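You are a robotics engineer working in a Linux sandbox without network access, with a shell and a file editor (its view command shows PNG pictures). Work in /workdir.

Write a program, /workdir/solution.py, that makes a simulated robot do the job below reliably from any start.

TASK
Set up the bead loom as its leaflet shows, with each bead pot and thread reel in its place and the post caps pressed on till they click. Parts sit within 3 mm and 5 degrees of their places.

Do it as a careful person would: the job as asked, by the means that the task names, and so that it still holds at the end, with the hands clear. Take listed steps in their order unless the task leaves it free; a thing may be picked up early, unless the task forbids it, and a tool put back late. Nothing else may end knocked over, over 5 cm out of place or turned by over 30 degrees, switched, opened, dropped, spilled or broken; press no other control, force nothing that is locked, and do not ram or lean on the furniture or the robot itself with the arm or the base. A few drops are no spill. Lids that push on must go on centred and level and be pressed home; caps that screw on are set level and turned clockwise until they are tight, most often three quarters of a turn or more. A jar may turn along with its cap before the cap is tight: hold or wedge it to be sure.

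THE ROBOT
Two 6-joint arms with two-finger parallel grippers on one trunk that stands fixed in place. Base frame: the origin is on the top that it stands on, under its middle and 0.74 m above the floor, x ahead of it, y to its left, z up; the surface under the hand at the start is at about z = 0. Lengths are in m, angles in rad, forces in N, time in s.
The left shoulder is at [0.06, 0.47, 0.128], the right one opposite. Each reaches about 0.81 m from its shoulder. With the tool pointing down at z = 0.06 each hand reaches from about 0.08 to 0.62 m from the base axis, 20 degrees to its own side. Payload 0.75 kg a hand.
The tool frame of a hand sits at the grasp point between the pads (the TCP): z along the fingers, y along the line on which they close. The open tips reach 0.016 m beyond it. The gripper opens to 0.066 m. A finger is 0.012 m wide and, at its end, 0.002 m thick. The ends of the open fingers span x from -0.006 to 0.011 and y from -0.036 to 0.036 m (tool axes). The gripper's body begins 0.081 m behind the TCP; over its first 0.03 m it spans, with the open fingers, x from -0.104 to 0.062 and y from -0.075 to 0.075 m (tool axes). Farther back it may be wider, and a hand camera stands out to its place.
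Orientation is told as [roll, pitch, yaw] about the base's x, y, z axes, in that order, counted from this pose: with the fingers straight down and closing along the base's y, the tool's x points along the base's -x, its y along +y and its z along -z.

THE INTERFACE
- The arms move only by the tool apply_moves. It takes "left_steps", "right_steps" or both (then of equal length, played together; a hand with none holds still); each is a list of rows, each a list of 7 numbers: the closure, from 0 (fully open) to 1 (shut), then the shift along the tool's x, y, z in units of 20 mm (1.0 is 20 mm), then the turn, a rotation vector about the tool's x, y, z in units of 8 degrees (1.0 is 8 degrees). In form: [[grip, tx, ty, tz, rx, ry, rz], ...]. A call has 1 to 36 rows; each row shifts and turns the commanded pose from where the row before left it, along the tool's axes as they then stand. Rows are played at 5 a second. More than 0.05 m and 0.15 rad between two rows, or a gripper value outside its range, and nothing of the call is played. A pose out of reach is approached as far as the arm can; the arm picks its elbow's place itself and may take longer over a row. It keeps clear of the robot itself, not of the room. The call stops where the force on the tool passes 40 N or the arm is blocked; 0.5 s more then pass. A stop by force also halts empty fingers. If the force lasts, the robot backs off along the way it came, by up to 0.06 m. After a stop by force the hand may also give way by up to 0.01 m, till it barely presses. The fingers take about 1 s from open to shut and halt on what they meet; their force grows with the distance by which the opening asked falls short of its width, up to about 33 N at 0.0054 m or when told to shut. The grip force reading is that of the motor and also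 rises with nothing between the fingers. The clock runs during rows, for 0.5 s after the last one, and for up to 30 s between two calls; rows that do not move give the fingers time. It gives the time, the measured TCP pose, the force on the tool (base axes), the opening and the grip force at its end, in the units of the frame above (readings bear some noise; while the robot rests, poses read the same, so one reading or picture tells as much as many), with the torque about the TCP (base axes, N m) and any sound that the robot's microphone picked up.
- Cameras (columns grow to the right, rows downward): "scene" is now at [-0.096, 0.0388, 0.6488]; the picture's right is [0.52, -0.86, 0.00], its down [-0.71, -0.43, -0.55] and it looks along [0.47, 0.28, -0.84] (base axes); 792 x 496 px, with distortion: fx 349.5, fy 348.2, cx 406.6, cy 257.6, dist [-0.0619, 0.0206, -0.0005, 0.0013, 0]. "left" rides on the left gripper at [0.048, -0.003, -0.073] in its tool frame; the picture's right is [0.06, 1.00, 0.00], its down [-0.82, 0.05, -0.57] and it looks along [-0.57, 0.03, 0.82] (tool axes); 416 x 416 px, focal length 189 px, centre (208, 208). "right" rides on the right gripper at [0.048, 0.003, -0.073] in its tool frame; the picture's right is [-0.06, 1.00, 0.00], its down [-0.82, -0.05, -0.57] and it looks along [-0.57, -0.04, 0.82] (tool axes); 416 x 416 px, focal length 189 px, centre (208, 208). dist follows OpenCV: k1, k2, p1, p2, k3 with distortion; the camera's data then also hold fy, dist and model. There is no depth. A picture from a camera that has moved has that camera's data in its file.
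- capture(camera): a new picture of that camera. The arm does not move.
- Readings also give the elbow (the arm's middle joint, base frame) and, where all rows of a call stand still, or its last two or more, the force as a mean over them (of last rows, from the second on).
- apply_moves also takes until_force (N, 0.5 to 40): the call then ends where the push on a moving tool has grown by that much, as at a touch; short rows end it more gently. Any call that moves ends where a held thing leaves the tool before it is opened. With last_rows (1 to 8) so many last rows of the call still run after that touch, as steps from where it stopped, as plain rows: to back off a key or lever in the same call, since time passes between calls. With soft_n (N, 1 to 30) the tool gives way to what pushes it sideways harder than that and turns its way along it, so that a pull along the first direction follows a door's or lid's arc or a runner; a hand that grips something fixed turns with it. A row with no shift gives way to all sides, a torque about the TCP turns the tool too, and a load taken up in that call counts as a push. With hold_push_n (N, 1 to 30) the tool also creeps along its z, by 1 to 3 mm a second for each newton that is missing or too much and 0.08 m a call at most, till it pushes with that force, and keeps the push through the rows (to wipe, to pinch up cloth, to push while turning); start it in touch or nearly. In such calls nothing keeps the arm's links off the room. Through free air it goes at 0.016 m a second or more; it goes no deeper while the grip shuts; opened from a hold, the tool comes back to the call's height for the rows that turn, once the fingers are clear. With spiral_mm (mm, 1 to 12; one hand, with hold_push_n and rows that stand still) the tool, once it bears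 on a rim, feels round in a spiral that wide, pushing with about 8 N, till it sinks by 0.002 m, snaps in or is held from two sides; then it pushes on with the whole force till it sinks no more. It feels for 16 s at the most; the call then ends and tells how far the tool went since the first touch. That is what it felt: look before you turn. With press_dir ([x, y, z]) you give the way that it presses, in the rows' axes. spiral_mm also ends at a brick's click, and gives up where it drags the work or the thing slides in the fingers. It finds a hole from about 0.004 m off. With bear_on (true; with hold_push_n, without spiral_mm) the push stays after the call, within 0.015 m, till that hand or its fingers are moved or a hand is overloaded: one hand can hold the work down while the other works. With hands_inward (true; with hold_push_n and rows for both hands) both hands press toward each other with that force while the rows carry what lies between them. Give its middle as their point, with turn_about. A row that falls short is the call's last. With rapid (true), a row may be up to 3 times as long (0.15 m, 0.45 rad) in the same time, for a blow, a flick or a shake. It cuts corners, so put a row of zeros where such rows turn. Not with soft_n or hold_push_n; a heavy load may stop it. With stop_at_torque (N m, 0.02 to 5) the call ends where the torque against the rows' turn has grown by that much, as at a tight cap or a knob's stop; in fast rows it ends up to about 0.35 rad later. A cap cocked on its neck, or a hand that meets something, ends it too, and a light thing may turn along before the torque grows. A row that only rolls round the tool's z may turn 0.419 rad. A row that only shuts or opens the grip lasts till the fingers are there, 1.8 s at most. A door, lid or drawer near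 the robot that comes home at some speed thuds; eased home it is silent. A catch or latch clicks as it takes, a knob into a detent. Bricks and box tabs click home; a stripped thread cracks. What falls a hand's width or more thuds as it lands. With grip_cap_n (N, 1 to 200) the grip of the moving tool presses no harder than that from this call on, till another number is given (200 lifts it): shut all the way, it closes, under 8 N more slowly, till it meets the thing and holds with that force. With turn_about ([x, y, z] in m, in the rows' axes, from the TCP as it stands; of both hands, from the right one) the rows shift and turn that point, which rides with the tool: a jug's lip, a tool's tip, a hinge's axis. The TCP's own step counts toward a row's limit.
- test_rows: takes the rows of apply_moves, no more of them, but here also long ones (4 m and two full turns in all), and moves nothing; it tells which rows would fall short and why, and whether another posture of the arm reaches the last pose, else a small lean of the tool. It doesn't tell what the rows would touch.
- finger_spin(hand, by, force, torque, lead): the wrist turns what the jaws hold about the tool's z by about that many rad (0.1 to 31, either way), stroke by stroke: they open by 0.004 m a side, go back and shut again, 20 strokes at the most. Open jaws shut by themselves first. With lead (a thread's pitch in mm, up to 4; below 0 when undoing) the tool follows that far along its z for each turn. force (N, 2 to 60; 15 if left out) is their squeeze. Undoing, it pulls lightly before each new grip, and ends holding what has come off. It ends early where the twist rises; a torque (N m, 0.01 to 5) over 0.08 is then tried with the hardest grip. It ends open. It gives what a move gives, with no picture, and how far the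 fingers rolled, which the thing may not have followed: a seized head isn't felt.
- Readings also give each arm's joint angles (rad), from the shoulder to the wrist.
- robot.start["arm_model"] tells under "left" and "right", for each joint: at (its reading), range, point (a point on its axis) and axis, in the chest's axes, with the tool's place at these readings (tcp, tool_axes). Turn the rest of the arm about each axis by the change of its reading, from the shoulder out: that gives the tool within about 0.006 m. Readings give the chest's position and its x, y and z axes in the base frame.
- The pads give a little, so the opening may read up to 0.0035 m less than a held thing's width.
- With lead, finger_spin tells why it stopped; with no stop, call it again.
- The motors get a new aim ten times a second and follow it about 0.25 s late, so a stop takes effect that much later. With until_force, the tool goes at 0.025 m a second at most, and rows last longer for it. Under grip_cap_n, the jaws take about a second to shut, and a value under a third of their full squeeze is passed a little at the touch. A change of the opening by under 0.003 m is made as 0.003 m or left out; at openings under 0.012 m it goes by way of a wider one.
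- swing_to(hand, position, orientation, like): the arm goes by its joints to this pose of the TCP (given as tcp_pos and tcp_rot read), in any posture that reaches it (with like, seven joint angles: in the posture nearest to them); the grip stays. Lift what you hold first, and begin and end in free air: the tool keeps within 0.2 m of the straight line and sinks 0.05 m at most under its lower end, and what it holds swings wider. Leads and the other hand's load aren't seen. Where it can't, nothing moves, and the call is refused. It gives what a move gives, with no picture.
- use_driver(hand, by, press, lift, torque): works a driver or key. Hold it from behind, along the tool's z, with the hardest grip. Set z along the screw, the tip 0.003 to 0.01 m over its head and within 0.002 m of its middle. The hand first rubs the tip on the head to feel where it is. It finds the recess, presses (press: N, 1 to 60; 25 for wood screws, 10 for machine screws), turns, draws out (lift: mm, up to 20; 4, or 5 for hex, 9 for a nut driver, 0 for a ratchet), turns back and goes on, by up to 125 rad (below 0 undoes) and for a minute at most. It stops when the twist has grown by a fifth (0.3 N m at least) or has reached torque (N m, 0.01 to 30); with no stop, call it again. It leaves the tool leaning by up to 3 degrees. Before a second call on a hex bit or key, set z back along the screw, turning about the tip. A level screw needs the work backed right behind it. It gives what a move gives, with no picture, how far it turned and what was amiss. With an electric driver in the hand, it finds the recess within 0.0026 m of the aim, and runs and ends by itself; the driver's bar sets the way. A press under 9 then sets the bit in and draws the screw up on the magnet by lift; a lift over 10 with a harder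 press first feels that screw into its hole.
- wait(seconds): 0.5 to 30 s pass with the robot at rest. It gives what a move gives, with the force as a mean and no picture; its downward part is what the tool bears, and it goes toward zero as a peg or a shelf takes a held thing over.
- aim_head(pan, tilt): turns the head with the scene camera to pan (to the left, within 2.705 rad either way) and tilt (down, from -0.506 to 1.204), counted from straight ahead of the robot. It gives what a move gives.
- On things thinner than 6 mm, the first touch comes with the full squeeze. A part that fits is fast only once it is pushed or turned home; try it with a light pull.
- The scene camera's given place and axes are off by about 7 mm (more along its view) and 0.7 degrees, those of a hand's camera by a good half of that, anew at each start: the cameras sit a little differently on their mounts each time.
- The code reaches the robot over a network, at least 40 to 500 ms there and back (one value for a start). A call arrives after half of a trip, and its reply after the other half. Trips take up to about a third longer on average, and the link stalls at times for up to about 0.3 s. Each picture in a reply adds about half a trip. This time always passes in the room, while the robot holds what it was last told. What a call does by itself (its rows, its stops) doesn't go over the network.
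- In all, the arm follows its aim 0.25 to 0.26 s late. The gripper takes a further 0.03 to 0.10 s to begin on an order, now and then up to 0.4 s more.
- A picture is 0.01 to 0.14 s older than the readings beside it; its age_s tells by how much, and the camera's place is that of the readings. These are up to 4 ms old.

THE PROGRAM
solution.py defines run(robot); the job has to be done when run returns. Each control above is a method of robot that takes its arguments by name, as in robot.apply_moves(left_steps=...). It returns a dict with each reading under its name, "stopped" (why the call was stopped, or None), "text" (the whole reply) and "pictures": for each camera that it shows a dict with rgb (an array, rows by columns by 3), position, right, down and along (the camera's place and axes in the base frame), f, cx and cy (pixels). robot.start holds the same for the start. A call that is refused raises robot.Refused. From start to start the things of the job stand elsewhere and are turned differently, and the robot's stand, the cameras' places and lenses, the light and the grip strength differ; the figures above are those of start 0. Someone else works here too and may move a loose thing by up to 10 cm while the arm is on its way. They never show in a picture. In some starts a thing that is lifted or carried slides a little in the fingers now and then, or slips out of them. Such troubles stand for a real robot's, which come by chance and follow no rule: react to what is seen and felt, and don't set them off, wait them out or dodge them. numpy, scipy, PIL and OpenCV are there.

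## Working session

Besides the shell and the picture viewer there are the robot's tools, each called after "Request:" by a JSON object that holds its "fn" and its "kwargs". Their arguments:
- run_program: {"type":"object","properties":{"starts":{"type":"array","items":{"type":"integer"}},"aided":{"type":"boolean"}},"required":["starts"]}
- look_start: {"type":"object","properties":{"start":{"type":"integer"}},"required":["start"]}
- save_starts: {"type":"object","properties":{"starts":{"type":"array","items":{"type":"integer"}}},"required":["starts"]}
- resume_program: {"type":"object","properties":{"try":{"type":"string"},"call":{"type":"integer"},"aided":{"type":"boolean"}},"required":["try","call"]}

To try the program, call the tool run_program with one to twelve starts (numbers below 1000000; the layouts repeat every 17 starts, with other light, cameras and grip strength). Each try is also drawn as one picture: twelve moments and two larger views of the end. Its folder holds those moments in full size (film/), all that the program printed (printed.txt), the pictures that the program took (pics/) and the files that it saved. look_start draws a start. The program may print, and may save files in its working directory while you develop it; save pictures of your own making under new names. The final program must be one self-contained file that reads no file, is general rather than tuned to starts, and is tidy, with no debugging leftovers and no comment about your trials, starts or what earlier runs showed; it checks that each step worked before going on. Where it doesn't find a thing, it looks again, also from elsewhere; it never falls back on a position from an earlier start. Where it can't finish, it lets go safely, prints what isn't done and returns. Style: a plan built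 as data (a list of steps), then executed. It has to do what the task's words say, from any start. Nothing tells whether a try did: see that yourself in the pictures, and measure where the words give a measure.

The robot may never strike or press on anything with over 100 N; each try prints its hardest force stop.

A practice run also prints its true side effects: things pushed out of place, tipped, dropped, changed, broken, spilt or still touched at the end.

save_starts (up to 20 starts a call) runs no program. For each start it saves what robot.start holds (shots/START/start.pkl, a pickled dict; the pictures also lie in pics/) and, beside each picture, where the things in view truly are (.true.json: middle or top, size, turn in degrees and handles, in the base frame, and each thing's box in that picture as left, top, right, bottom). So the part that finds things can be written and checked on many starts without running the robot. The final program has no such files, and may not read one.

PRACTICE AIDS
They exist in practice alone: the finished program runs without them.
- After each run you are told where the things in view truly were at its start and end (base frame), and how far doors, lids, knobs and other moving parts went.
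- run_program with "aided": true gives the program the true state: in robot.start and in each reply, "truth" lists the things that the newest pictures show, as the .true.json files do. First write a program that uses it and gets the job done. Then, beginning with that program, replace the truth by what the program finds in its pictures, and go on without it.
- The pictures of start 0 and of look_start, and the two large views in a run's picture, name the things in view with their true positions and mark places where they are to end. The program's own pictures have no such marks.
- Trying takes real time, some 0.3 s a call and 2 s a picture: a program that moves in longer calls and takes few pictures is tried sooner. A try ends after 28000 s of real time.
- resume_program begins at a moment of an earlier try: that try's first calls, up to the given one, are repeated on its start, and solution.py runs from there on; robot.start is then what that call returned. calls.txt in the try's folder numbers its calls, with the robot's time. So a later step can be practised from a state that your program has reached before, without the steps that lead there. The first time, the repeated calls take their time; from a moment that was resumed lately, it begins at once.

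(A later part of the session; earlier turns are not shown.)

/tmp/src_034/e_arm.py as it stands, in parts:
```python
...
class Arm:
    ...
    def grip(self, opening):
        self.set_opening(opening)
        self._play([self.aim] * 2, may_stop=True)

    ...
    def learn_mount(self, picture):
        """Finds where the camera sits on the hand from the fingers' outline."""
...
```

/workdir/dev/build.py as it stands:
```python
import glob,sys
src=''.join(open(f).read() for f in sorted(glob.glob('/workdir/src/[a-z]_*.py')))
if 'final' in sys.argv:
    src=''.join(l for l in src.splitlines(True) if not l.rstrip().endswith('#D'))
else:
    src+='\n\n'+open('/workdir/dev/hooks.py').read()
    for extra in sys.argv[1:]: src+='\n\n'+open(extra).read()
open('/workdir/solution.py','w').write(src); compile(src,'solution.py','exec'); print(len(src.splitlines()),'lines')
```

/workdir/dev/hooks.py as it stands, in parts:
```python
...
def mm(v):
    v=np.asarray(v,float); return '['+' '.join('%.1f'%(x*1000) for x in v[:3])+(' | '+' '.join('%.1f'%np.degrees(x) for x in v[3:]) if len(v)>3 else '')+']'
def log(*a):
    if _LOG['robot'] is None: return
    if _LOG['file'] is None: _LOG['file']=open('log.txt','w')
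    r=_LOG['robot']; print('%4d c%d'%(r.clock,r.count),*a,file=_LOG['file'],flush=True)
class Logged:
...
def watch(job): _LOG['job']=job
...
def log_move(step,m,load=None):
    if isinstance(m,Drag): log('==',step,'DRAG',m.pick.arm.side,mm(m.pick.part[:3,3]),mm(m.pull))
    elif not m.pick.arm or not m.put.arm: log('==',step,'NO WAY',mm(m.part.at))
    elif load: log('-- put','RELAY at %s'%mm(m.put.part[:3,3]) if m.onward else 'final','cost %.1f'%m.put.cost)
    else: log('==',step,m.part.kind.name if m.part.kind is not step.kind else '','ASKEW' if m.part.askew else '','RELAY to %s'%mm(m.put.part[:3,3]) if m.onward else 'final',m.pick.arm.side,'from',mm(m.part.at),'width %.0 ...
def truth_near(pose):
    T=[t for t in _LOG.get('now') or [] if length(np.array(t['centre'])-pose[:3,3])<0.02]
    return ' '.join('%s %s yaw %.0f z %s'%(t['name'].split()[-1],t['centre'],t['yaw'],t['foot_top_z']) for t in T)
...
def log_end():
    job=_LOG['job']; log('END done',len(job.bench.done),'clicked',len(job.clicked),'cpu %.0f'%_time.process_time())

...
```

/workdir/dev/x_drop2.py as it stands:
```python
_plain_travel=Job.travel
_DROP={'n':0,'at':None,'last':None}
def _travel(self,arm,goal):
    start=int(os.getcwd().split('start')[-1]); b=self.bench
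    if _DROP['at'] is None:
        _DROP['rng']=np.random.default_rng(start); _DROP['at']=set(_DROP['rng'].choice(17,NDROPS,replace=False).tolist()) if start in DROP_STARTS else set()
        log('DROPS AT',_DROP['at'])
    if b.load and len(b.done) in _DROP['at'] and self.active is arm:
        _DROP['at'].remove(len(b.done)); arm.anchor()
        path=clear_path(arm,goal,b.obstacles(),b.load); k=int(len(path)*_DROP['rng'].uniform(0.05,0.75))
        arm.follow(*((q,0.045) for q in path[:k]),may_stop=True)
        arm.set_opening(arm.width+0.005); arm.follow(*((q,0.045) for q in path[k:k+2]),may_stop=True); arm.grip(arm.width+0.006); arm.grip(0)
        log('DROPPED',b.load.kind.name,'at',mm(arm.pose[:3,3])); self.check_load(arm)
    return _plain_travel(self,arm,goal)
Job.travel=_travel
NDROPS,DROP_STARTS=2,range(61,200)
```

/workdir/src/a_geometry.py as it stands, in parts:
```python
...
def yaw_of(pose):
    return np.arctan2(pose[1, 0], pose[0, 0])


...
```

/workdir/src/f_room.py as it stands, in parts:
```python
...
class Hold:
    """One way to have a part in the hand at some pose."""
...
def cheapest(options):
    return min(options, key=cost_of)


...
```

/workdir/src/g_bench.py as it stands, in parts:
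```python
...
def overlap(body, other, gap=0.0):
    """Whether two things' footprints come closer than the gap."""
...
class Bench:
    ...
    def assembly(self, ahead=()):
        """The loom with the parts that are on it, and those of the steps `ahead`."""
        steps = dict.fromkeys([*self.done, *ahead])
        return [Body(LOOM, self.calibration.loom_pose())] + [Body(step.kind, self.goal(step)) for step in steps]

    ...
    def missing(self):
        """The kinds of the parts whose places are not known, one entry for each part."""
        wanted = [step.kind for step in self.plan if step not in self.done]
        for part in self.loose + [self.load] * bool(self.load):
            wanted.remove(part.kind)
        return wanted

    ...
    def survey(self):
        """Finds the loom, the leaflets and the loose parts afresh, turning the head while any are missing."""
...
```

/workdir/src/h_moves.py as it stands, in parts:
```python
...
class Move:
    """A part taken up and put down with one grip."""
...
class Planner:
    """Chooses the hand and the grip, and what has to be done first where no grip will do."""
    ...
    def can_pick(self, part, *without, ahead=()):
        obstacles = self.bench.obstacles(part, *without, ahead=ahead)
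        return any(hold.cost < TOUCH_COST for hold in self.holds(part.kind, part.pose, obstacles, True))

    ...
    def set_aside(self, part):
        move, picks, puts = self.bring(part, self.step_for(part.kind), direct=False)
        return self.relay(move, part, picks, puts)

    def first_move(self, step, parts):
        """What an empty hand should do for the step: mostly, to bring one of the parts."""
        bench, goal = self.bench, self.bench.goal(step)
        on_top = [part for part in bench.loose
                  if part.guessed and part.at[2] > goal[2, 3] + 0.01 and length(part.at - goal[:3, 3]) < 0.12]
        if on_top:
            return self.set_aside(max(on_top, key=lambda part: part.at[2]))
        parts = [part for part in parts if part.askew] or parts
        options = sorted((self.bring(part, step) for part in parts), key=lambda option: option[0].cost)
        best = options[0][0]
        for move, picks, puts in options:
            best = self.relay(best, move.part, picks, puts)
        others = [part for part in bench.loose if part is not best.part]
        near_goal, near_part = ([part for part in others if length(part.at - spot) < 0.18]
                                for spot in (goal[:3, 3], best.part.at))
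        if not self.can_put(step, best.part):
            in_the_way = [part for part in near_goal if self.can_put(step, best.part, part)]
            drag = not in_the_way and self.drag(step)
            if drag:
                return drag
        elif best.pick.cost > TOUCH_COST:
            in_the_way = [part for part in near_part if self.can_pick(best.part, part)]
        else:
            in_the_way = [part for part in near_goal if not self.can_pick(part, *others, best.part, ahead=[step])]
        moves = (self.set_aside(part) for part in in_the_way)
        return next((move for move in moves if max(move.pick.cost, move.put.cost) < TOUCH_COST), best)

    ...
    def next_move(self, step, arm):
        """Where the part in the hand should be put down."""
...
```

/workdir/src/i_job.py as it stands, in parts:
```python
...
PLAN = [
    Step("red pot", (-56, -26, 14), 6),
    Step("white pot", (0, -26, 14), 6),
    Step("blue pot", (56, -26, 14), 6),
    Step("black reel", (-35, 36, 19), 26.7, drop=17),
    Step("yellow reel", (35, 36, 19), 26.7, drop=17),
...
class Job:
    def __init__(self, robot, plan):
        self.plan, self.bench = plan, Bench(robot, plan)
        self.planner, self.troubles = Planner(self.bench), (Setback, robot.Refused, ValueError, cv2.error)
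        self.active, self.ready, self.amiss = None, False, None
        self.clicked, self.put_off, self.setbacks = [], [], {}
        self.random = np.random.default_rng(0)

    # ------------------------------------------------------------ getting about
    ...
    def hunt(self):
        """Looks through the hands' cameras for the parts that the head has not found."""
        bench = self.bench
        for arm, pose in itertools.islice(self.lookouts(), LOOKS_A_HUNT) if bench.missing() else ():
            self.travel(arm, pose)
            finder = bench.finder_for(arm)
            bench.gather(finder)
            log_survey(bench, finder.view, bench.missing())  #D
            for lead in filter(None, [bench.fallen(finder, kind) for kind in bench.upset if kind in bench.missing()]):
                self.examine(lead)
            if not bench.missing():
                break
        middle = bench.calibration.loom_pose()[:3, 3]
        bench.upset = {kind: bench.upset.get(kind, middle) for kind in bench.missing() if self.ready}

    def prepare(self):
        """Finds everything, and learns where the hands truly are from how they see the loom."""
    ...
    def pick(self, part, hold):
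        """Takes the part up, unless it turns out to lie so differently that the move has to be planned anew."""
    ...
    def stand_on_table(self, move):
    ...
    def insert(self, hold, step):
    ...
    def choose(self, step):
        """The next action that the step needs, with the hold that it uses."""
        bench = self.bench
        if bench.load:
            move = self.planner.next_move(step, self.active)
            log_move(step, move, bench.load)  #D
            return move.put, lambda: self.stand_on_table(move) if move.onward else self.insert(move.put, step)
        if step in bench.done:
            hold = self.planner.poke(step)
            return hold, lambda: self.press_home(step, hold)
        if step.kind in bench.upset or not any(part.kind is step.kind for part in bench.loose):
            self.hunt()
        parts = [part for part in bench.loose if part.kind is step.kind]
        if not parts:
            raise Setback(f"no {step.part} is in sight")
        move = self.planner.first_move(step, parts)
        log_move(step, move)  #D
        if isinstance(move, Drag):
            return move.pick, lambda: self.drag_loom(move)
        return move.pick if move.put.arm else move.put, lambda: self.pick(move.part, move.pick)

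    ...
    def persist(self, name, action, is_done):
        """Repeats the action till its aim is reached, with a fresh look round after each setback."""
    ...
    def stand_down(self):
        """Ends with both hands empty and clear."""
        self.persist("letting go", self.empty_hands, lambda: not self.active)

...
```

```bash
cd /workdir; cat > /tmp/e2.py <<'EOF'
import sys; sys.path.insert(0,'/workdir/dev'); from ed import *
sub(H,'''            in_the_way = [part for part in near_goal if not self.can_pick(part, *others, best.part, ahead=[step])]
''','''            in_the_way = [part for part in near_goal if part.askew and overlap(part, bench.assembly()[0])
                          or not self.can_pick(part, *others, best.part, ahead=[step])]
''')
sub(I,'''        if step.kind in bench.upset or not any(part.kind is step.kind for part in bench.loose):
''','''        if bench.upset.keys() - (self.lost - {step.kind}) or not any(part.kind is step.kind for part in bench.loose):
''')
sub(I,'''        bench.upset = {kind: bench.upset.get(kind, middle) for kind in bench.missing() if self.ready}
''','''        bench.upset = {kind: bench.upset.get(kind, middle) for kind in bench.missing() if self.ready}
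        self.lost = set(bench.upset)
''')
sub(I,'''        self.clicked, self.put_off, self.setbacks = [], [], {}
''','''        self.clicked, self.put_off, self.setbacks = [], [], {}
        self.lost = set()       # the kinds that have been hunted for in vain
''')
EOF
python3 /tmp/e2.py
cat > dev/x_slant.py <<'EOF'
_plain_bring=Planner.bring
_SL={'n':0}
def _bring(self,part,step,direct=True):
    best,picks,puts=_plain_bring(self,part,step,direct)
    if not getattr(part,'slanted_done',False) and _SL['n']%2==0:
        sl=[p for p in picks if p.arm and not p.grip.is_square]
        if sl: return Move(part,cheapest(sl),Hold(np.inf)),sl,puts
    return best,picks,puts
Planner.bring=_bring
def run(robot):
    robot=Logged(robot); job=Job(robot,PLAN); watch(job); b=job.bench
    for arm in b.arms: arm.learn_mount(robot.start["pictures"][arm.side])
    job.persist("looking round", job.prepare, lambda: job.ready)
    step=PLAN[-1]; ok=0
    for n in range(6):
        caps=[p for p in b.loose if p.kind is step.kind]
        part=caps[0]
        try:
            for _ in range(3):
                move=job.planner.set_aside(part); log_move(step,move); log('square',move.pick.grip.is_square)
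                job.pick(move.part,move.pick)
                if b.load: break
            log('load square',b.load.is_square,'askew',b.load.askew,'width',b.load.width)
            m=job.planner.next_move(step,job.active); log_move(step,m,b.load); job.stand_on_table(m)
            log('truth',truth_near(b.loose[-1].pose),'believed',mm(b.loose[-1].at),np.degrees(yaw_of(b.loose[-1].pose))); ok+=1
        except Setback as e:
            log('SETBACK',e); job.survey()
    job.stand_down(); print('ok',ok); log_end()
EOF
python3 dev/build.py dev/x_slant.py
```

```text
2640 lines
```

Request:
{"fn": "run_program", "kwargs": {"starts": [2,3,4], "aided": true}}

```text
start 2: the program ran to its end; ended at 355 s after 148 calls; force stops 0; side effects: none; picture: runs/035_start2/film.png
truly, at the start (base frame, m): loom base middle [0.264, 0.112, 0.024], turned -83.0 degrees; slotted post middle [0.276, 0.323, 0.032], turned -76.0 degrees; slotted post middle [0.13, 0.213, 0.032], turned -144.0 degrees; slotted post middle [0.439, 0.26, 0.032], turned -41.0 degrees; slotted post middle [0.092, 0.037, 0.032], turned -18.0 degrees; warp roller middle [0.391, 0.21, 0.012], turned -3.0 degrees; warp comb middle [0.439, 0.332, 0.03], turned -100.0 degrees; warp roller middle [0.382, -0.033, 0.012], turned 2.0 degrees; warp comb middle [0.042, 0.311, 0.03], turned -174.0 degrees; red bead pot middle [0.297, -0.107, 0.014], turned 33.0 degrees; white bead pot middle [0.439, -0.067, 0.014], turned 97.0 degrees; blue bead pot middle [0.109, -0.184, 0.014], turned -4.0 degrees; black thread reel middle [0.412, -0.147, 0.019], turned 46.0 degrees; yellow thread reel middle [0.443, 0.05, 0.019], turned 78.0 degrees; post cap middle [0.187, -0.155, 0.008], turned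 -175.0 degrees; post cap middle [0.203, -0.208, 0.008], turned 68.0 degrees
truly, at the end (base frame, m): loom base middle [0.264, 0.112, 0.024], turned -83.0 degrees; slotted post middle [0.276, 0.323, 0.032], turned -76.0 degrees; slotted post middle [0.13, 0.213, 0.032], turned -144.0 degrees; slotted post middle [0.439, 0.26, 0.032], turned -41.0 degrees; slotted post middle [0.092, 0.037, 0.032], turned -18.0 degrees; warp roller middle [0.391, 0.21, 0.012], turned -3.0 degrees; warp comb middle [0.439, 0.332, 0.03], turned -100.0 degrees; warp roller middle [0.382, -0.033, 0.012], turned 2.0 degrees; warp comb middle [0.042, 0.311, 0.03], turned -174.0 degrees; red bead pot middle [0.297, -0.107, 0.014], turned 33.0 degrees; white bead pot middle [0.439, -0.067, 0.014], turned 97.0 degrees; blue bead pot middle [0.109, -0.184, 0.014], turned -4.0 degrees; black thread reel middle [0.412, -0.147, 0.019], turned 46.0 degrees; yellow thread reel middle [0.443, 0.05, 0.019], turned 78.0 degrees; post cap middle [0.442, 0.396, 0.008], turned 30.0 degrees; post cap middle [0.16, 0.047, 0.008], turned -31.0 degrees
ok 6

start 3: the program ran to its end; ended at 290 s after 148 calls; force stops 0; side effects: none; picture: runs/035_start3/film.png
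truly, at the start (base frame, m): loom base middle [0.263, 0.211, 0.024], turned -92.0 degrees; slotted post middle [0.282, 0.492, 0.032], turned 41.0 degrees; slotted post middle [0.37, 0.466, 0.032], turned 2.0 degrees; slotted post middle [0.493, 0.5, 0.032], turned 103.0 degrees; slotted post middle [0.113, 0.201, 0.032], turned 131.0 degrees; warp roller middle [0.387, 0.269, 0.012], turned -3.0 degrees; warp comb middle [0.105, 0.297, 0.03], turned 159.0 degrees; warp roller middle [0.374, 0.077, 0.012], turned -6.0 degrees; warp comb middle [0.441, 0.32, 0.03], turned 11.0 degrees; red bead pot middle [0.211, -0.041, 0.014], turned 34.0 degrees; white bead pot middle [0.375, -0.062, 0.014], turned -3.0 degrees; blue bead pot middle [0.432, -0.076, 0.014], turned 87.0 degrees; black thread reel middle [0.43, 0.131, 0.019], turned -133.0 degrees; yellow thread reel middle [0.374, 0.395, 0.019], turned -70.0 degrees; post cap middle [0.44, 0.06, 0.008], turned 15.0 degrees; post cap middle [0.13, -0.055, 0.008], turned -84.0 degrees
truly, at the end (base frame, m): loom base middle [0.263, 0.211, 0.024], turned -92.0 degrees; slotted post middle [0.282, 0.492, 0.032], turned 41.0 degrees; slotted post middle [0.37, 0.466, 0.032], turned 2.0 degrees; slotted post middle [0.493, 0.5, 0.032], turned 103.0 degrees; slotted post middle [0.113, 0.201, 0.032], turned 131.0 degrees; warp roller middle [0.387, 0.269, 0.012], turned -3.0 degrees; warp comb middle [0.105, 0.297, 0.03], turned 159.0 degrees; warp roller middle [0.374, 0.077, 0.012], turned -6.0 degrees; warp comb middle [0.441, 0.32, 0.03], turned 11.0 degrees; red bead pot middle [0.211, -0.041, 0.014], turned 34.0 degrees; white bead pot middle [0.375, -0.062, 0.014], turned -3.0 degrees; blue bead pot middle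 [0.432, -0.076, 0.014], turned 87.0 degrees; black thread reel middle [0.43, 0.131, 0.019], turned -133.0 degrees; yellow thread reel middle [0.374, 0.395, 0.019], turned -70.0 degrees; post cap middle [0.441, 0.449, 0.008], turned 179.0 degrees; post cap middle [0.289, 0.416, 0.008], turned -178.0 degrees
ok 6

start 4: the program ran to its end; ended at 342 s after 147 calls; force stops 0; side effects: none; picture: runs/035_start4/film.png
truly, at the start (base frame, m): loom base middle [0.258, 0.096, 0.024], turned -87.0 degrees; slotted post middle [0.456, 0.057, 0.032], turned -163.0 degrees; slotted post middle [0.081, 0.136, 0.032], turned -5.0 degrees; slotted post middle [0.413, 0.161, 0.032], turned -74.0 degrees; slotted post middle [0.149, 0.292, 0.032], turned -169.0 degrees; warp roller middle [0.431, 0.398, 0.012], turned -6.0 degrees; warp comb middle [0.05, 0.263, 0.03], turned 4.0 degrees; warp roller middle [0.553, -0.226, 0.012], turned 163.0 degrees; warp comb middle [0.322, 0.37, 0.03], turned 163.0 degrees; red bead pot middle [0.207, -0.241, 0.014], turned -92.0 degrees; white bead pot middle [0.288, -0.148, 0.014], turned 93.0 degrees; blue bead pot middle [0.385, 0.037, 0.014], turned -90.0 degrees; black thread reel middle [0.435, -0.047, 0.019], turned -3.0 degrees; yellow thread reel middle [0.441, 0.213, 0.019], turned 31.0 degrees; post cap middle [0.436, -0.132, 0.008], turned 87.0 degrees; post cap middle [0.107, -0.248, 0.008], turned -48.0 degrees
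truly, at the end (base frame, m): loom base middle [0.258, 0.096, 0.024], turned -87.0 degrees; slotted post middle [0.456, 0.057, 0.032], turned -163.0 degrees; slotted post middle [0.081, 0.136, 0.032], turned -5.0 degrees; slotted post middle [0.413, 0.161, 0.032], turned -74.0 degrees; slotted post middle [0.149, 0.292, 0.032], turned -169.0 degrees; warp roller middle [0.431, 0.398, 0.012], turned -6.0 degrees; warp comb middle [0.05, 0.263, 0.03], turned 4.0 degrees; warp roller middle [0.553, -0.226, 0.012], turned 163.0 degrees; warp comb middle [0.322, 0.37, 0.03], turned 163.0 degrees; red bead pot middle [0.207, -0.241, 0.014], turned -92.0 degrees; white bead pot middle [0.288, -0.148, 0.014], turned 93.0 degrees; blue bead pot middle [0.385, 0.037, 0.014], turned -90.0 degrees; black thread reel middle [0.435, -0.047, 0.019], turned -3.0 degrees; yellow thread reel middle [0.441, 0.213, 0.019], turned 31.0 degrees; post cap middle [0.366, 0.126, 0.008], turned 59.0 degrees; post cap middle [0.39, -0.076, 0.008], turned 150.0 degrees
ok 6
```

```bash
cd /workdir; for s in 2 3 4; do echo "--- $s"; grep -E "==|square|gripped|held first|truth|SETBACK|!!|stood|END" runs/035_start$s/log.txt | cut -c1-190; done | head -120
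```

```text
--- 2
  60 c22 == cap at 145, 46 mm   RELAY to [390.0 100.0 8.0] right from [125.7 -115.4 8.0] width 35 place [0.0 0.0 2.5] tilt 0>0 lean -36 roll 0.00 cost 7.4 8.6 3.3 cpu 13
  60 c22 square False
  89 c32 gripped width 29.1 off [-1.7 -0.4 -2.6 | -0.1 0.1 0.3]
  92 c33 load square True askew True width 0.029500000000000002
  99 c35 held first 0.78 best 0.87 change [0.3 -0.0 -1.6 | 0.0 0.1 -0.1]
 110 c40 stood [-0.7 0.8 -0.1 | 0.5 -0.2 0.1]
 115 c42 truth  believed [389.3 100.9 8.0] 59.99999999999999
 115 c42 == cap at 145, 46 mm   RELAY to [315.0 400.0 8.0] left from [194.1 -153.7 8.0] width 40 place [0.0 0.0 2.5] tilt 0>0 lean -36 roll 0.00 cost 8.3 7.4 2.9 cpu 19
 115 c42 square False
 141 c53 gripped width 33.0 off [-0.7 -0.7 -1.1 | 0.3 -0.2 -0.3]
 143 c54 load square True askew True width 0.0335
 150 c56 held first 0.07 best 0.70 change [-1.8 -0.0 2.3 | 0.0 22.3 -0.0]
 161 c61 stood [-1.2 0.2 -6.5 | 0.1 0.1 0.2]
 166 c63 truth cap [0.315, 0.478, 0.008] yaw 0 z [0.0, 0.016] believed [313.7 475.2 8.0] 0.0
 166 c63 == cap at 145, 46 mm   RELAY to [140.0 75.0 8.0] right from [211.2 -206.8 8.0] width 35 place [0.0 0.0 2.5] tilt 0>0 lean 24 roll 0.00 cost 6.4 8.1 4.3 cpu 24
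 166 c63 square False
 190 c74 gripped width 29.1 off [-0.7 -1.2 -2.3 | 0.2 0.1 0.5]
 193 c75 load square True askew True width 0.029500000000000002
 198 c77 held first 0.96 best 0.96 change [0.2 0.0 0.0 | 0.0 0.0 -0.0]
 208 c82 stood [-0.5 0.6 0.5 | 0.5 0.1 -0.2]
 212 c84 truth cap [0.16, 0.047, 0.008] yaw -31 z [0.0, 0.016] believed [164.5 50.6 8.0] 150.0
 212 c84 == cap at 145, 46 mm   RELAY to [140.0 125.0 8.0] right from [546.2 -223.8 8.0] width 40 place [0.0 0.0 2.5] tilt 0>0 lean -36 roll 0.00 cost 7.4 9.1 4.4 cpu 29
 212 c84 square False
 231 c94 gripped width 33.0 off [1.6 0.8 0.9 | 0.7 -0.3 -0.4]
 234 c95 load square True askew True width 0.0335
 242 c97 held first 0.00 best 0.40 change [6.1 -0.0 1.8 | 0.0 6.3 -0.0]
 253 c102 stood [1.0 -0.4 -1.4 | -0.0 0.2 -0.1]
 257 c104 truth  believed [140.9 124.6 8.0] 59.99999999999999
 257 c104 == cap at 145, 46 mm   RELAY to [440.0 450.0 8.0] left from [389.3 100.9 8.0] width 35 place [0.0 0.0 2.5] tilt 0>0 lean 0 roll 0.00 cost 6.1 6.0 2.8 cpu 38
 257 c104 square False
 286 c115 gripped width 29.1 off [-0.4 1.6 -2.1 | 0.2 -0.2 0.1]
 288 c116 load square True askew True width 0.029500000000000002
 294 c118 held first 0.45 best 0.94 change [1.5 0.0 -3.3 | -0.0 -0.1 0.0]
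 304 c123 stood [0.5 0.5 3.0 | -0.1 -0.2 -0.2]
 308 c125 truth  believed [440.5 475.5 8.0] 0.0
 308 c125 == cap at 145, 46 mm   RELAY to [390.0 475.0 8.0] left from [313.7 475.2 8.0] width 35 place [0.0 0.0 2.5] tilt 0>0 lean 0 roll 0.00 cost 6.0 6.0 2.8 cpu 46
 308 c125 square False
 331 c135 gripped width 29.1 off [0.9 0.9 -0.6 | 0.1 0.0 -0.1]
 333 c136 load square True askew True width 0.029500000000000002
 336 c138 held first 0.89 best 0.89 change [-1.4 0.0 -0.7 | 0.0 -0.1 -0.0]
 346 c143 stood [1.0 0.5 3.1 | -0.2 0.0 0.1]
 350 c145 truth cap [0.442, 0.396, 0.008] yaw 30 z [0.0, 0.016] believed [441.0 400.5 8.0] 29.999999999999996
 355 c148 END done 0 clicked 0 cpu 47
--- 3
  43 c22 == cap at 145, 46 mm   RELAY to [415.0 475.0 8.0] left from [443.4 60.3 8.0] width 40 place [0.0 0.0 2.5] tilt 0>0 lean -12 roll 0.00 cost 6.1 6.3 2.5 cpu 13
  43 c22 square False
  62 c31 gripped width 33.3 off [1.1 -1.9 1.7 | -0.5 -0.2 -0.0]
  64 c32 load square True askew True width 0.0335
  74 c35 held first 0.77 best 0.84 change [1.8 -0.0 1.1 | 0.0 -0.7 -0.0]
  82 c40 stood [0.4 0.6 2.1 | 0.2 0.0 0.5]
  85 c42 truth cap [0.442, 0.449, 0.008] yaw -149 z [0.0, 0.016] believed [440.5 450.7 8.0] 29.999999999999996
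  85 c42 == cap at 145, 46 mm   RELAY to [440.0 50.0 8.0] left from [127.9 120.7 8.0] width 40 place [0.0 0.0 2.5] tilt 0>0 lean 12 roll 0.00 cost 7.3 6.4 2.9 cpu 17
  85 c42 square False
 105 c52 gripped width 32.9 off [-1.0 -0.6 -1.3 | 0.1 -0.1 0.2]
 107 c53 load square True askew True width 0.0335
 114 c55 held first 0.07 best 0.65 change [3.2 0.0 2.0 | 0.0 0.1 -0.0]
 123 c60 stood [0.1 -0.2 -0.2 | 0.1 -0.3 0.2]
 127 c62 truth  believed [440.2 24.8 8.0] 59.99999999999999
 127 c62 == cap at 145, 46 mm   RELAY to [265.0 -75.0 8.0] right from [511.9 -151.9 8.0] width 40 place [0.0 0.0 2.5] tilt 0>0 lean -12 roll 0.00 cost 6.1 6.4 3.6 cpu 21
 127 c62 square False
 154 c74 gripped width 33.3 off [0.8 0.3 -0.6 | 0.1 0.1 0.0]
 157 c75 load square True askew True width 0.0335
 162 c77 held first 0.46 best 0.90 change [3.3 -0.1 -1.5 | -0.0 1.1 -0.1]
 171 c82 stood [-0.3 -0.8 0.7 | -0.1 0.2 -0.1]
 174 c84 truth  believed [289.7 -25.8 8.0] 29.999999999999996
 174 c84 == cap at 145, 46 mm   RELAY to [440.0 200.0 8.0] left from [131.3 -56.8 8.0] width 40 place [0.0 0.0 2.5] tilt 0>0 lean -24 roll 0.00 cost 7.9 6.7 2.9 cpu 24
 174 c84 square False
 197 c95 gripped width 33.3 off [-0.7 -1.5 0.4 | -0.2 -0.0 -0.0]
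 199 c96 load square True askew True width 0.0335
 207 c98 held first 0.01 best 0.23 change [6.9 0.0 6.2 | 0.0 13.1 0.0]
 215 c103 stood [-1.2 1.1 1.9 | 0.2 0.1 -0.1]
 219 c105 truth cap [0.289, 0.416, 0.008] yaw -178 z [0.0, 0.016] believed [288.8 426.1 8.0] 0.0
 219 c105 == cap at 145, 46 mm   RELAY to [415.0 475.0 8.0] left from [440.5 450.7 8.0] width 40 place [0.0 0.0 2.5] tilt 0>0 lean 0 roll 0.00 cost 6.4 6.0 2.5 cpu 28
 219 c105 square False
 236 c115 gripped width 33.3 off [-0.2 -0.9 -1.2 | -0.2 0.1 -0.1]
 239 c116 load square True askew True width 0.0335
 241 c118 held first 0.02 best 0.95 change [4.5 -0.0 -1.9 | -0.0 0.0 0.1]
 250 c123 stood [0.5 -0.2 2.4 | -0.0 -0.4 -0.2]
 253 c125 truth cap [0.441, 0.449, 0.008] yaw 179 z [0.0, 0.016] believed [440.6 449.8 8.0] 0.0
 253 c125 == cap at 145, 46 mm   RELAY to [440.0 200.0 8.0] left from [440.2 24.8 8.0] width 40 place [0.0 0.0 2.5] tilt 0>0 lean -12 roll 0.00 cost 6.5 6.2 2.6 cpu 31
 253 c125 square False
 268 c135 gripped width 33.3 off [-0.3 -0.1 0.0 | -0.1 -0.0 -0.1]
 270 c136 load square True askew True width 0.0335
 271 c138 held first 0.77 best 0.88 change [0.5 -0.1 -2.7 | 0.0 0.9 -0.1]
 280 c143 stood [0.1 -1.0 1.7 | -0.4 -0.2 -0.5]
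 283 c145 truth  believed [440.2 23.9 8.0] 29.999999999999996
 289 c148 END done 0 clicked 0 cpu 32
--- 4
  57 c22 == cap at 145, 46 mm   RELAY to [390.0 100.0 8.0] right from [70.1 -121.2 8.0] width 35 place [0.0 0.0 2.5] tilt 0>0 lean -36 roll 0.00 cost 8.2 7.9 3.2 cpu 12
  57 c22 square False
  85 c32 gripped width 29.4 off [0.6 -1.2 -1.9 | 0.1 0.1 0.2]
  87 c33 load square True askew True width 0.029500000000000002
  93 c35 held first 0.26 best 0.57 change [2.7 -0.0 -2.0 | 0.0 -0.5 -0.0]
 104 c40 stood [0.5 0.6 -1.7 | 0.2 -0.3 -0.2]
 108 c42 truth  believed [390.5 100.6 8.0] 59.99999999999999
 108 c42 == cap at 145, 46 mm   RELAY to [140.0 50.0 8.0] right from [435.3 -129.6 8.0] width 35 place [0.0 0.0 2.5] tilt 0>0 lean 24 roll 0.00 cost 7.2 8.0 4.4 cpu 18
 108 c42 square False
 129 c52 gripped width 29.0 off [-1.4 0.1 -0.6 | 0.4 0.1 -0.1]
 132 c53 load square True askew True width 0.029500000000000002
 142 c55 held first 0.71 best 0.85 change [-1.8 0.0 -0.1 | -0.0 0.0 0.1]
 152 c60 stood [-0.1 -0.2 1.3 | -0.1 -0.1 0.2]
 156 c62 truth cap [0.241, -0.203, 0.008] yaw -121 z [0.0, 0.016] believed [239.9 -200.2 8.0] 59.99999999999999
 156 c62 == cap at 145, 46 mm   RELAY to [140.0 25.0 8.0] right from [106.6 -248.1 8.0] width 40 place [0.0 0.0 2.5] tilt 0>0 lean -24 roll 0.00 cost 9.1 7.9 8.0 cpu 25
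 156 c62 square False
 176 c72 gripped width 33.3 off [0.4 -0.9 -1.1 | -0.3 0.3 0.1]
 178 c73 load square True askew True width 0.0335
 186 c75 held first 0.03 best 0.91 change [4.8 -0.0 -2.5 | 0.0 0.2 -0.0]
 196 c80 stood [-0.6 1.6 -0.1 | 0.0 0.3 0.6]
 200 c82 truth cap [0.39, -0.076, 0.008] yaw 150 z [0.0, 0.016] believed [389.4 -73.4 8.0] 150.0
 200 c82 == cap at 145, 46 mm   RELAY to [140.0 50.0 8.0] right from [377.8 -173.8 8.0] width 40 place [0.0 0.0 2.5] tilt 0>0 lean 24 roll 0.00 cost 6.6 8.1 5.0 cpu 32
 200 c82 square False
 218 c92 gripped width 33.3 off [0.5 0.2 0.3 | 0.0 -0.3 -0.0]
 221 c93 load square True askew True width 0.0335
 226 c95 held first 0.17 best 0.25 change [7.2 0.0 3.1 | 0.0 21.6 -0.0]
 236 c100 stood [0.0 0.3 0.2 | 0.3 0.2 0.1]
 240 c102 truth  believed [140.0 75.4 8.0] 59.99999999999999
 240 c102 == cap at 145, 46 mm   RELAY to [365.0 350.0 8.0] left from [390.5 100.6 8.0] width 35 place [0.0 0.0 2.5] tilt 0>0 lean 0 roll 0.00 cost 6.3 6.0 2.8 cpu 40
 240 c102 square False
 267 c113 gripped width 29.0 off [-0.6 -0.8 -0.5 | 0.2 0.1 -0.2]
```

```bash
cd /workdir; cp -r src /tmp/src_036; python3 dev/build.py dev/x_drop2.py
```

```text
2628 lines
```

Request:
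{"fn": "run_program", "kwargs": {"starts": [126,129,130,132,133,134,135,136], "aided": true}}

```text
start 126: the program ran to its end; ended at 924 s after 566 calls; force stops 0; side effects: none; picture: runs/036_start126/film.png
truly, at the start (base frame, m): loom base middle [0.27, 0.08, 0.024], turned -90.0 degrees; slotted post middle [0.445, 0.376, 0.032], turned 87.0 degrees; slotted post middle [0.401, 0.112, 0.032], turned 95.0 degrees; slotted post middle [0.191, 0.343, 0.032], turned -63.0 degrees; slotted post middle [0.508, 0.396, 0.032], turned -126.0 degrees; warp roller middle [0.089, 0.138, 0.012], turned -10.0 degrees; warp comb middle [0.435, 0.291, 0.03], turned -35.0 degrees; warp roller middle [0.402, -0.064, 0.012], turned 8.0 degrees; warp comb middle [0.347, 0.375, 0.03], turned -26.0 degrees; red bead pot middle [0.076, -0.116, 0.014], turned -109.0 degrees; white bead pot middle [0.419, 0.053, 0.014], turned 8.0 degrees; blue bead pot middle [0.489, -0.24, 0.014], turned -36.0 degrees; black thread reel middle [0.163, -0.08, 0.019], turned -52.0 degrees; yellow thread reel middle [0.452, 0.18, 0.019], turned -159.0 degrees; post cap middle [0.466, -0.121, 0.008], turned -93.0 degrees; post cap middle [0.462, -0.052, 0.008], turned 26.0 degrees
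truly, at the end (base frame, m): loom base middle [0.271, 0.082, 0.024], turned -90.0 degrees; slotted post middle [0.226, -0.063, 0.051], turned 91.0 degrees; slotted post middle [0.224, 0.226, 0.051], turned 91.0 degrees; slotted post middle [0.318, -0.063, 0.051], turned 90.0 degrees; slotted post middle [0.316, 0.227, 0.051], turned 90.0 degrees; warp roller middle [0.27, 0.227, 0.061], turned 90.0 degrees; warp comb middle [0.27, 0.184, 0.049], turned -90.0 degrees; warp roller middle [0.273, -0.063, 0.061], turned -89.0 degrees; warp comb middle [0.272, -0.02, 0.049], turned 90.0 degrees; red bead pot middle [0.245, 0.138, 0.033], turned 175.0 degrees; white bead pot middle [0.244, 0.081, 0.033], turned -154.0 degrees; blue bead pot middle [0.245, 0.026, 0.033], turned 0.0 degrees; black thread reel middle [0.306, 0.117, 0.038], turned 39.0 degrees; yellow thread reel middle [0.307, 0.047, 0.038], turned 103.0 degrees; post cap middle [0.316, 0.227, 0.083], turned -90.0 degrees; post cap middle [0.224, 0.226, 0.083], turned -89.0 degrees
The loom is set up.

start 129: the program ran to its end; ended at 1188 s after 662 calls; force stops 0; side effects: none; picture: runs/036_start129/film.png
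truly, at the start (base frame, m): loom base middle [0.267, 0.113, 0.024], turned -90.0 degrees; slotted post middle [0.305, 0.389, 0.032], turned -150.0 degrees; slotted post middle [0.096, 0.303, 0.032], turned -122.0 degrees; slotted post middle [0.407, 0.376, 0.032], turned 120.0 degrees; slotted post middle [0.225, 0.366, 0.032], turned -3.0 degrees; warp roller middle [0.409, 0.243, 0.012], turned 32.0 degrees; warp comb middle [0.294, 0.501, 0.03], turned 91.0 degrees; warp roller middle [0.389, 0.08, 0.012], turned -2.0 degrees; warp comb middle [0.468, 0.489, 0.03], turned 68.0 degrees; red bead pot middle [0.486, -0.173, 0.014], turned -139.0 degrees; white bead pot middle [0.278, -0.126, 0.014], turned -28.0 degrees; blue bead pot middle [0.071, -0.12, 0.014], turned -165.0 degrees; black thread reel middle [0.422, -0.099, 0.019], turned -76.0 degrees; yellow thread reel middle [0.142, 0.169, 0.019], turned -153.0 degrees; post cap middle [0.455, 0.056, 0.008], turned 1.0 degrees; post cap middle [0.219, -0.204, 0.008], turned -149.0 degrees
truly, at the end (base frame, m): loom base middle [0.267, 0.115, 0.024], turned -89.0 degrees; slotted post middle [0.312, 0.26, 0.051], turned -89.0 degrees; slotted post middle [0.315, -0.029, 0.051], turned -90.0 degrees; slotted post middle [0.22, 0.26, 0.051], turned 91.0 degrees; slotted post middle [0.223, -0.03, 0.051], turned -90.0 degrees; warp roller middle [0.266, 0.26, 0.061], turned 91.0 degrees; warp comb middle [0.266, 0.217, 0.049], turned 91.0 degrees; warp roller middle [0.27, -0.029, 0.061], turned 90.0 degrees; warp comb middle [0.268, 0.013, 0.049], turned 90.0 degrees; red bead pot middle [0.241, 0.171, 0.033], turned -157.0 degrees; white bead pot middle [0.241, 0.115, 0.033], turned 10.0 degrees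; blue bead pot middle [0.242, 0.06, 0.033], turned 142.0 degrees; black thread reel middle [0.303, 0.15, 0.038], turned 176.0 degrees; yellow thread reel middle [0.303, 0.08, 0.038], turned -44.0 degrees; post cap middle [0.22, 0.26, 0.083], turned 91.0 degrees; post cap middle [0.223, -0.03, 0.083], turned 90.0 degrees
The loom is set up.

start 130: the program ran to its end; ended at 1135 s after 609 calls; force stops 0; side effects: none; picture: runs/036_start130/film.png
truly, at the start (base frame, m): loom base middle [0.278, 0.084, 0.024], turned -86.0 degrees; slotted post middle [0.249, 0.463, 0.032], turned 111.0 degrees; slotted post middle [0.38, 0.335, 0.032], turned 120.0 degrees; slotted post middle [0.457, 0.305, 0.032], turned 52.0 degrees; slotted post middle [0.282, 0.391, 0.032], turned -152.0 degrees; warp roller middle [0.387, 0.221, 0.012], turned 0.0 degrees; warp comb middle [0.058, 0.28, 0.03], turned -130.0 degrees; warp roller middle [0.385, -0.015, 0.012], turned 0.0 degrees; warp comb middle [0.407, 0.394, 0.03], turned 83.0 degrees; red bead pot middle [0.16, -0.019, 0.014], turned -73.0 degrees; white bead pot middle [0.46, -0.102, 0.014], turned -30.0 degrees; blue bead pot middle [0.155, -0.215, 0.014], turned 73.0 degrees; black thread reel middle [0.451, 0.075, 0.019], turned 0.0 degrees; yellow thread reel middle [0.397, 0.109, 0.019], turned 168.0 degrees; post cap middle [0.343, -0.175, 0.008], turned 145.0 degrees; post cap middle [0.11, -0.124, 0.008], turned 11.0 degrees
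truly, at the end (base frame, m): loom base middle [0.278, 0.084, 0.024], turned -86.0 degrees; slotted post middle [0.313, 0.231, 0.051], turned 94.0 degrees; slotted post middle [0.222, 0.225, 0.051], turned -86.0 degrees; slotted post middle [0.243, -0.064, 0.051], turned -86.0 degrees; slotted post middle [0.335, -0.057, 0.051], turned -86.0 degrees; warp roller middle [0.269, 0.228, 0.061], turned -86.0 degrees; warp comb middle [0.285, -0.018, 0.049], turned -86.0 degrees; warp roller middle [0.289, -0.061, 0.061], turned 94.0 degrees; warp comb middle [0.27, 0.185, 0.049], turned 94.0 degrees; red bead pot middle [0.247, 0.137, 0.033], turned -141.0 degrees; white bead pot middle [0.252, 0.082, 0.033], turned 11.0 degrees; blue bead pot middle [0.256, 0.026, 0.033], turned 95.0 degrees; black thread reel middle [0.311, 0.121, 0.038], turned -14.0 degrees; yellow thread reel middle [0.317, 0.051, 0.038], turned 173.0 degrees; post cap middle [0.243, -0.064, 0.083], turned 94.0 degrees; post cap middle [0.335, -0.057, 0.083], turned -86.0 degrees
The loom is set up.

start 132: the program ran to its end; ended at 1662 s after 947 calls; force stops 0; side effects: none; picture: runs/036_start132/film.png
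truly, at the start (base frame, m): loom base middle [0.279, 0.159, 0.024], turned -92.0 degrees; slotted post middle [0.476, 0.369, 0.032], turned 20.0 degrees; slotted post middle [0.026, 0.276, 0.032], turned -141.0 degrees; slotted post middle [0.06, 0.199, 0.032], turned -99.0 degrees; slotted post middle [0.314, 0.465, 0.032], turned 94.0 degrees; warp roller middle [0.425, 0.226, 0.012], turned -4.0 degrees; warp comb middle [0.252, 0.546, 0.03], turned -83.0 degrees; warp roller middle [0.385, 0.035, 0.012], turned 0.0 degrees; warp comb middle [0.434, 0.461, 0.03], turned -159.0 degrees; red bead pot middle [0.061, -0.111, 0.014], turned 28.0 degrees; white bead pot middle [0.263, -0.145, 0.014], turned 72.0 degrees; blue bead pot middle [0.344, -0.111, 0.014], turned 123.0 degrees; black thread reel middle [0.195, -0.048, 0.019], turned 27.0 degrees; yellow thread reel middle [0.43, 0.037, 0.019], turned 78.0 degrees; post cap middle [0.205, -0.108, 0.008], turned 4.0 degrees; post cap middle [0.416, -0.154, 0.008], turned -51.0 degrees
truly, at the end (base frame, m): loom base middle [0.279, 0.157, 0.024], turned -92.0 degrees; slotted post middle [0.331, 0.301, 0.051], turned 88.0 degrees; slotted post middle [0.321, 0.011, 0.051], turned -92.0 degrees; slotted post middle [0.229, 0.014, 0.051], turned -92.0 degrees; slotted post middle [0.239, 0.304, 0.051], turned 88.0 degrees; warp roller middle [0.284, 0.302, 0.061], turned 88.0 degrees; warp comb middle [0.276, 0.055, 0.049], turned -92.0 degrees; warp roller middle [0.276, 0.013, 0.061], turned -92.0 degrees; warp comb middle [0.283, 0.259, 0.049], turned -92.0 degrees; red bead pot middle [0.256, 0.214, 0.033], turned -62.0 degrees; white bead pot middle [0.254, 0.159, 0.033], turned -1.0 degrees;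 blue bead pot middle [0.252, 0.102, 0.033], turned 65.0 degrees; black thread reel middle [0.316, 0.191, 0.038], turned -45.0 degrees; yellow thread reel middle [0.314, 0.122, 0.038], turned 58.0 degrees; post cap middle [0.229, 0.014, 0.083], turned 88.0 degrees; post cap middle [0.331, 0.301, 0.083], turned 88.0 degrees
The loom is set up.

start 133: the program ran to its end; ended at 1752 s after 937 calls; force stops 0; side effects: none; picture: runs/036_start133/film.png
truly, at the start (base frame, m): loom base middle [0.29, 0.15, 0.024], turned -90.0 degrees; slotted post middle [0.178, 0.137, 0.032], turned 65.0 degrees; slotted post middle [0.329, 0.412, 0.032], turned 152.0 degrees; slotted post middle [0.148, 0.343, 0.032], turned -154.0 degrees; slotted post middle [0.443, 0.196, 0.032], turned -174.0 degrees; warp roller middle [0.389, 0.239, 0.012], turned -2.0 degrees; warp comb middle [0.042, 0.236, 0.03], turned 66.0 degrees; warp roller middle [0.401, -0.02, 0.012], turned -176.0 degrees; warp comb middle [0.397, 0.491, 0.03], turned 135.0 degrees; red bead pot middle [0.066, 0.093, 0.014], turned 115.0 degrees; white bead pot middle [0.409, -0.141, 0.014], turned -156.0 degrees; blue bead pot middle [0.322, -0.178, 0.014], turned 22.0 degrees; black thread reel middle [0.456, -0.031, 0.019], turned -170.0 degrees; yellow thread reel middle [0.44, 0.267, 0.019], turned 66.0 degrees; post cap middle [0.133, 0.067, 0.008], turned -94.0 degrees; post cap middle [0.233, -0.112, 0.008], turned -55.0 degrees
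truly, at the end (base frame, m): loom base middle [0.29, 0.151, 0.024], turned -90.0 degrees; slotted post middle [0.245, 0.007, 0.051], turned 90.0 degrees; slotted post middle [0.245, 0.296, 0.051], turned 91.0 degrees; slotted post middle [0.336, 0.007, 0.051], turned -91.0 degrees; slotted post middle [0.337, 0.296, 0.051], turned -90.0 degrees; warp roller middle [0.291, 0.296, 0.061], turned 90.0 degrees; warp comb middle [0.29, 0.049, 0.049], turned 90.0 degrees; warp roller middle [0.291, 0.007, 0.061], turned -90.0 degrees; warp comb middle [0.291, 0.253, 0.049], turned 90.0 degrees; red bead pot middle [0.265, 0.207, 0.033], turned 170.0 degrees; white bead pot middle [0.264, 0.151, 0.033], turned -12.0 degrees; blue bead pot middle [0.264, 0.096, 0.033], turned -140.0 degrees; black thread reel middle [0.326, 0.186, 0.038], turned 118.0 degrees; yellow thread reel middle [0.326, 0.117, 0.038], turned 23.0 degrees; post cap middle [0.269, 0.083, 0.055], turned 169.0 degrees; post cap middle [0.337, 0.296, 0.083], turned -90.0 degrees
Not done: cap at 145, 46 mm (no cap is in sight)

start 134: the program ran to its end; ended at 1244 s after 627 calls; force stops 0; side effects: none; picture: runs/036_start134/film.png
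truly, at the start (base frame, m): loom base middle [0.27, 0.13, 0.024], turned -90.0 degrees; slotted post middle [0.47, 0.376, 0.032], turned -115.0 degrees; slotted post middle [0.07, 0.318, 0.032], turned 47.0 degrees; slotted post middle [0.134, 0.185, 0.032], turned 67.0 degrees; slotted post middle [0.127, 0.302, 0.032], turned 50.0 degrees; warp roller middle [0.448, 0.176, 0.012], turned -7.0 degrees; warp comb middle [0.368, 0.459, 0.03], turned 117.0 degrees; warp roller middle [0.367, -0.02, 0.012], turned 2.0 degrees; warp comb middle [0.248, 0.527, 0.03], turned -35.0 degrees; red bead pot middle [0.361, -0.157, 0.014], turned -81.0 degrees; white bead pot middle [0.471, -0.199, 0.014], turned -155.0 degrees; blue bead pot middle [0.43, -0.117, 0.014], turned 162.0 degrees; black thread reel middle [0.132, 0.008, 0.019], turned 56.0 degrees; yellow thread reel middle [0.425, 0.296, 0.019], turned 95.0 degrees; post cap middle [0.462, -0.033, 0.008], turned -97.0 degrees; post cap middle [0.239, -0.213, 0.008], turned -36.0 degrees
truly, at the end (base frame, m): loom base middle [0.27, 0.131, 0.024], turned -90.0 degrees; slotted post middle [0.225, 0.276, 0.051], turned 90.0 degrees; slotted post middle [0.316, -0.014, 0.051], turned -90.0 degrees; slotted post middle [0.317, 0.276, 0.051], turned -90.0 degrees; slotted post middle [0.224, -0.013, 0.051], turned 90.0 degrees; warp roller middle [0.271, 0.276, 0.061], turned 90.0 degrees; warp comb middle [0.271, 0.233, 0.049], turned 90.0 degrees; warp roller middle [0.27, -0.014, 0.061], turned 90.0 degrees; warp comb middle [0.27, 0.029, 0.049], turned -90.0 degrees; red bead pot middle [0.245, 0.188, 0.033], turned 42.0 degrees; white bead pot middle [0.245, 0.132, 0.033], turned -11.0 degrees; blue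 bead pot middle [0.244, 0.076, 0.033], turned -147.0 degrees; black thread reel middle [0.306, 0.166, 0.038], turned 164.0 degrees; yellow thread reel middle [0.306, 0.096, 0.038], turned 42.0 degrees; post cap middle [0.317, 0.276, 0.083], turned -91.0 degrees; post cap middle [0.316, -0.014, 0.083], turned -90.0 degrees
The loom is set up.

start 135: the program ran to its end; ended at 2042 s after 861 calls; force stops 0; side effects: none; picture: runs/036_start135/film.png
truly, at the start (base frame, m): loom base middle [0.272, 0.103, 0.024], turned -87.0 degrees; slotted post middle [0.148, 0.198, 0.032], turned 98.0 degrees; slotted post middle [0.096, 0.306, 0.032], turned -8.0 degrees; slotted post middle [0.424, 0.18, 0.032], turned 123.0 degrees; slotted post middle [0.385, 0.397, 0.032], turned -83.0 degrees; warp roller middle [0.376, 0.225, 0.012], turned 0.0 degrees; warp comb middle [0.339, 0.347, 0.03], turned -87.0 degrees; warp roller middle [0.385, 0.035, 0.012], turned 0.0 degrees; warp comb middle [0.219, 0.381, 0.03], turned -71.0 degrees; red bead pot middle [0.434, 0.065, 0.014], turned 173.0 degrees; white bead pot middle [0.266, -0.148, 0.014], turned -108.0 degrees; blue bead pot middle [0.153, -0.076, 0.014], turned 58.0 degrees; black thread reel middle [0.323, -0.167, 0.019], turned -171.0 degrees; yellow thread reel middle [0.408, -0.125, 0.019], turned 5.0 degrees; post cap middle [0.545, -0.109, 0.008], turned -127.0 degrees; post cap middle [0.083, -0.103, 0.008], turned 86.0 degrees
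truly, at the end (base frame, m): loom base middle [0.268, 0.097, 0.024], turned -88.0 degrees; slotted post middle [0.227, -0.05, 0.051], turned -88.0 degrees; slotted post middle [0.319, -0.047, 0.051], turned 92.0 degrees; slotted post middle [0.31, 0.243, 0.051], turned 92.0 degrees; slotted post middle [0.218, 0.24, 0.051], turned 92.0 degrees; warp roller middle [0.264, 0.241, 0.061], turned 91.0 degrees; warp comb middle [0.265, 0.198, 0.049], turned -88.0 degrees; warp roller middle [0.273, -0.048, 0.061], turned 92.0 degrees; warp comb middle [0.271, -0.005, 0.049], turned -88.0 degrees; red bead pot middle [0.241, 0.152, 0.033], turned 139.0 degrees; white bead pot middle [0.243, 0.096, 0.033], turned -177.0 degrees; blue bead pot middle [0.244, 0.04, 0.033], turned 24.0 degrees; black thread reel middle [0.303, 0.133, 0.038], turned -132.0 degrees; yellow thread reel middle [0.305, 0.063, 0.038], turned 45.0 degrees; post cap middle [0.31, 0.243, 0.083], turned 92.0 degrees; post cap middle [0.218, 0.24, 0.083], turned -88.0 degrees
Not done: cap at 145, 46 mm (the right hand has come down on something)

start 136: the program ran to its end; ended at 953 s after 630 calls; force stops 0; side effects: none; picture: runs/036_start136/film.png
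truly, at the start (base frame, m): loom base middle [0.169, 0.245, 0.024], turned 0.0 degrees; slotted post middle [0.383, 0.522, 0.032], turned -20.0 degrees; slotted post middle [0.257, 0.52, 0.032], turned 60.0 degrees; slotted post middle [0.294, 0.09, 0.032], turned 66.0 degrees; slotted post middle [0.208, 0.453, 0.032], turned -132.0 degrees; warp roller middle [0.126, 0.092, 0.012], turned -93.0 degrees; warp comb middle [0.308, 0.365, 0.03], turned -73.0 degrees; warp roller middle [0.401, 0.105, 0.012], turned -157.0 degrees; warp comb middle [0.317, 0.492, 0.03], turned -167.0 degrees; red bead pot middle [0.436, -0.01, 0.014], turned -68.0 degrees; white bead pot middle [0.398, 0.241, 0.014], turned -177.0 degrees; blue bead pot middle [0.111, -0.014, 0.014], turned 67.0 degrees; black thread reel middle [0.304, -0.164, 0.019], turned 146.0 degrees; yellow thread reel middle [0.527, 0.388, 0.019], turned -54.0 degrees; post cap middle [0.312, 0.016, 0.008], turned 2.0 degrees; post cap middle [0.196, -0.027, 0.008], turned -73.0 degrees
truly, at the end (base frame, m): loom base middle [0.231, 0.287, 0.024], turned 29.0 degrees; slotted post middle [0.126, 0.176, 0.051], turned 29.0 degrees; slotted post middle [0.38, 0.317, 0.051], turned 29.0 degrees; slotted post middle [0.082, 0.256, 0.051], turned 29.0 degrees; slotted post middle [0.335, 0.397, 0.051], turned -151.0 degrees; warp roller middle [0.358, 0.358, 0.061], turned -151.0 degrees; warp comb middle [0.32, 0.336, 0.049], turned -151.0 degrees; warp roller middle [0.104, 0.216, 0.061], turned -151.0 degrees; warp comb middle [0.142, 0.237, 0.049], turned -151.0 degrees; red bead pot middle [0.194, 0.237, 0.033], turned -165.0 degrees; white bead pot middle [0.243, 0.264, 0.033], turned -148.0 degrees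; blue bead pot middle [0.293, 0.291, 0.033], turned 86.0 degrees; black thread reel middle [0.182, 0.302, 0.038], turned 106.0 degrees; yellow thread reel middle [0.244, 0.335, 0.038], turned 155.0 degrees; post cap middle [0.126, 0.176, 0.083], turned -150.0 degrees; post cap middle [0.38, 0.317, 0.083], turned 29.0 degrees
The loom is set up.
```

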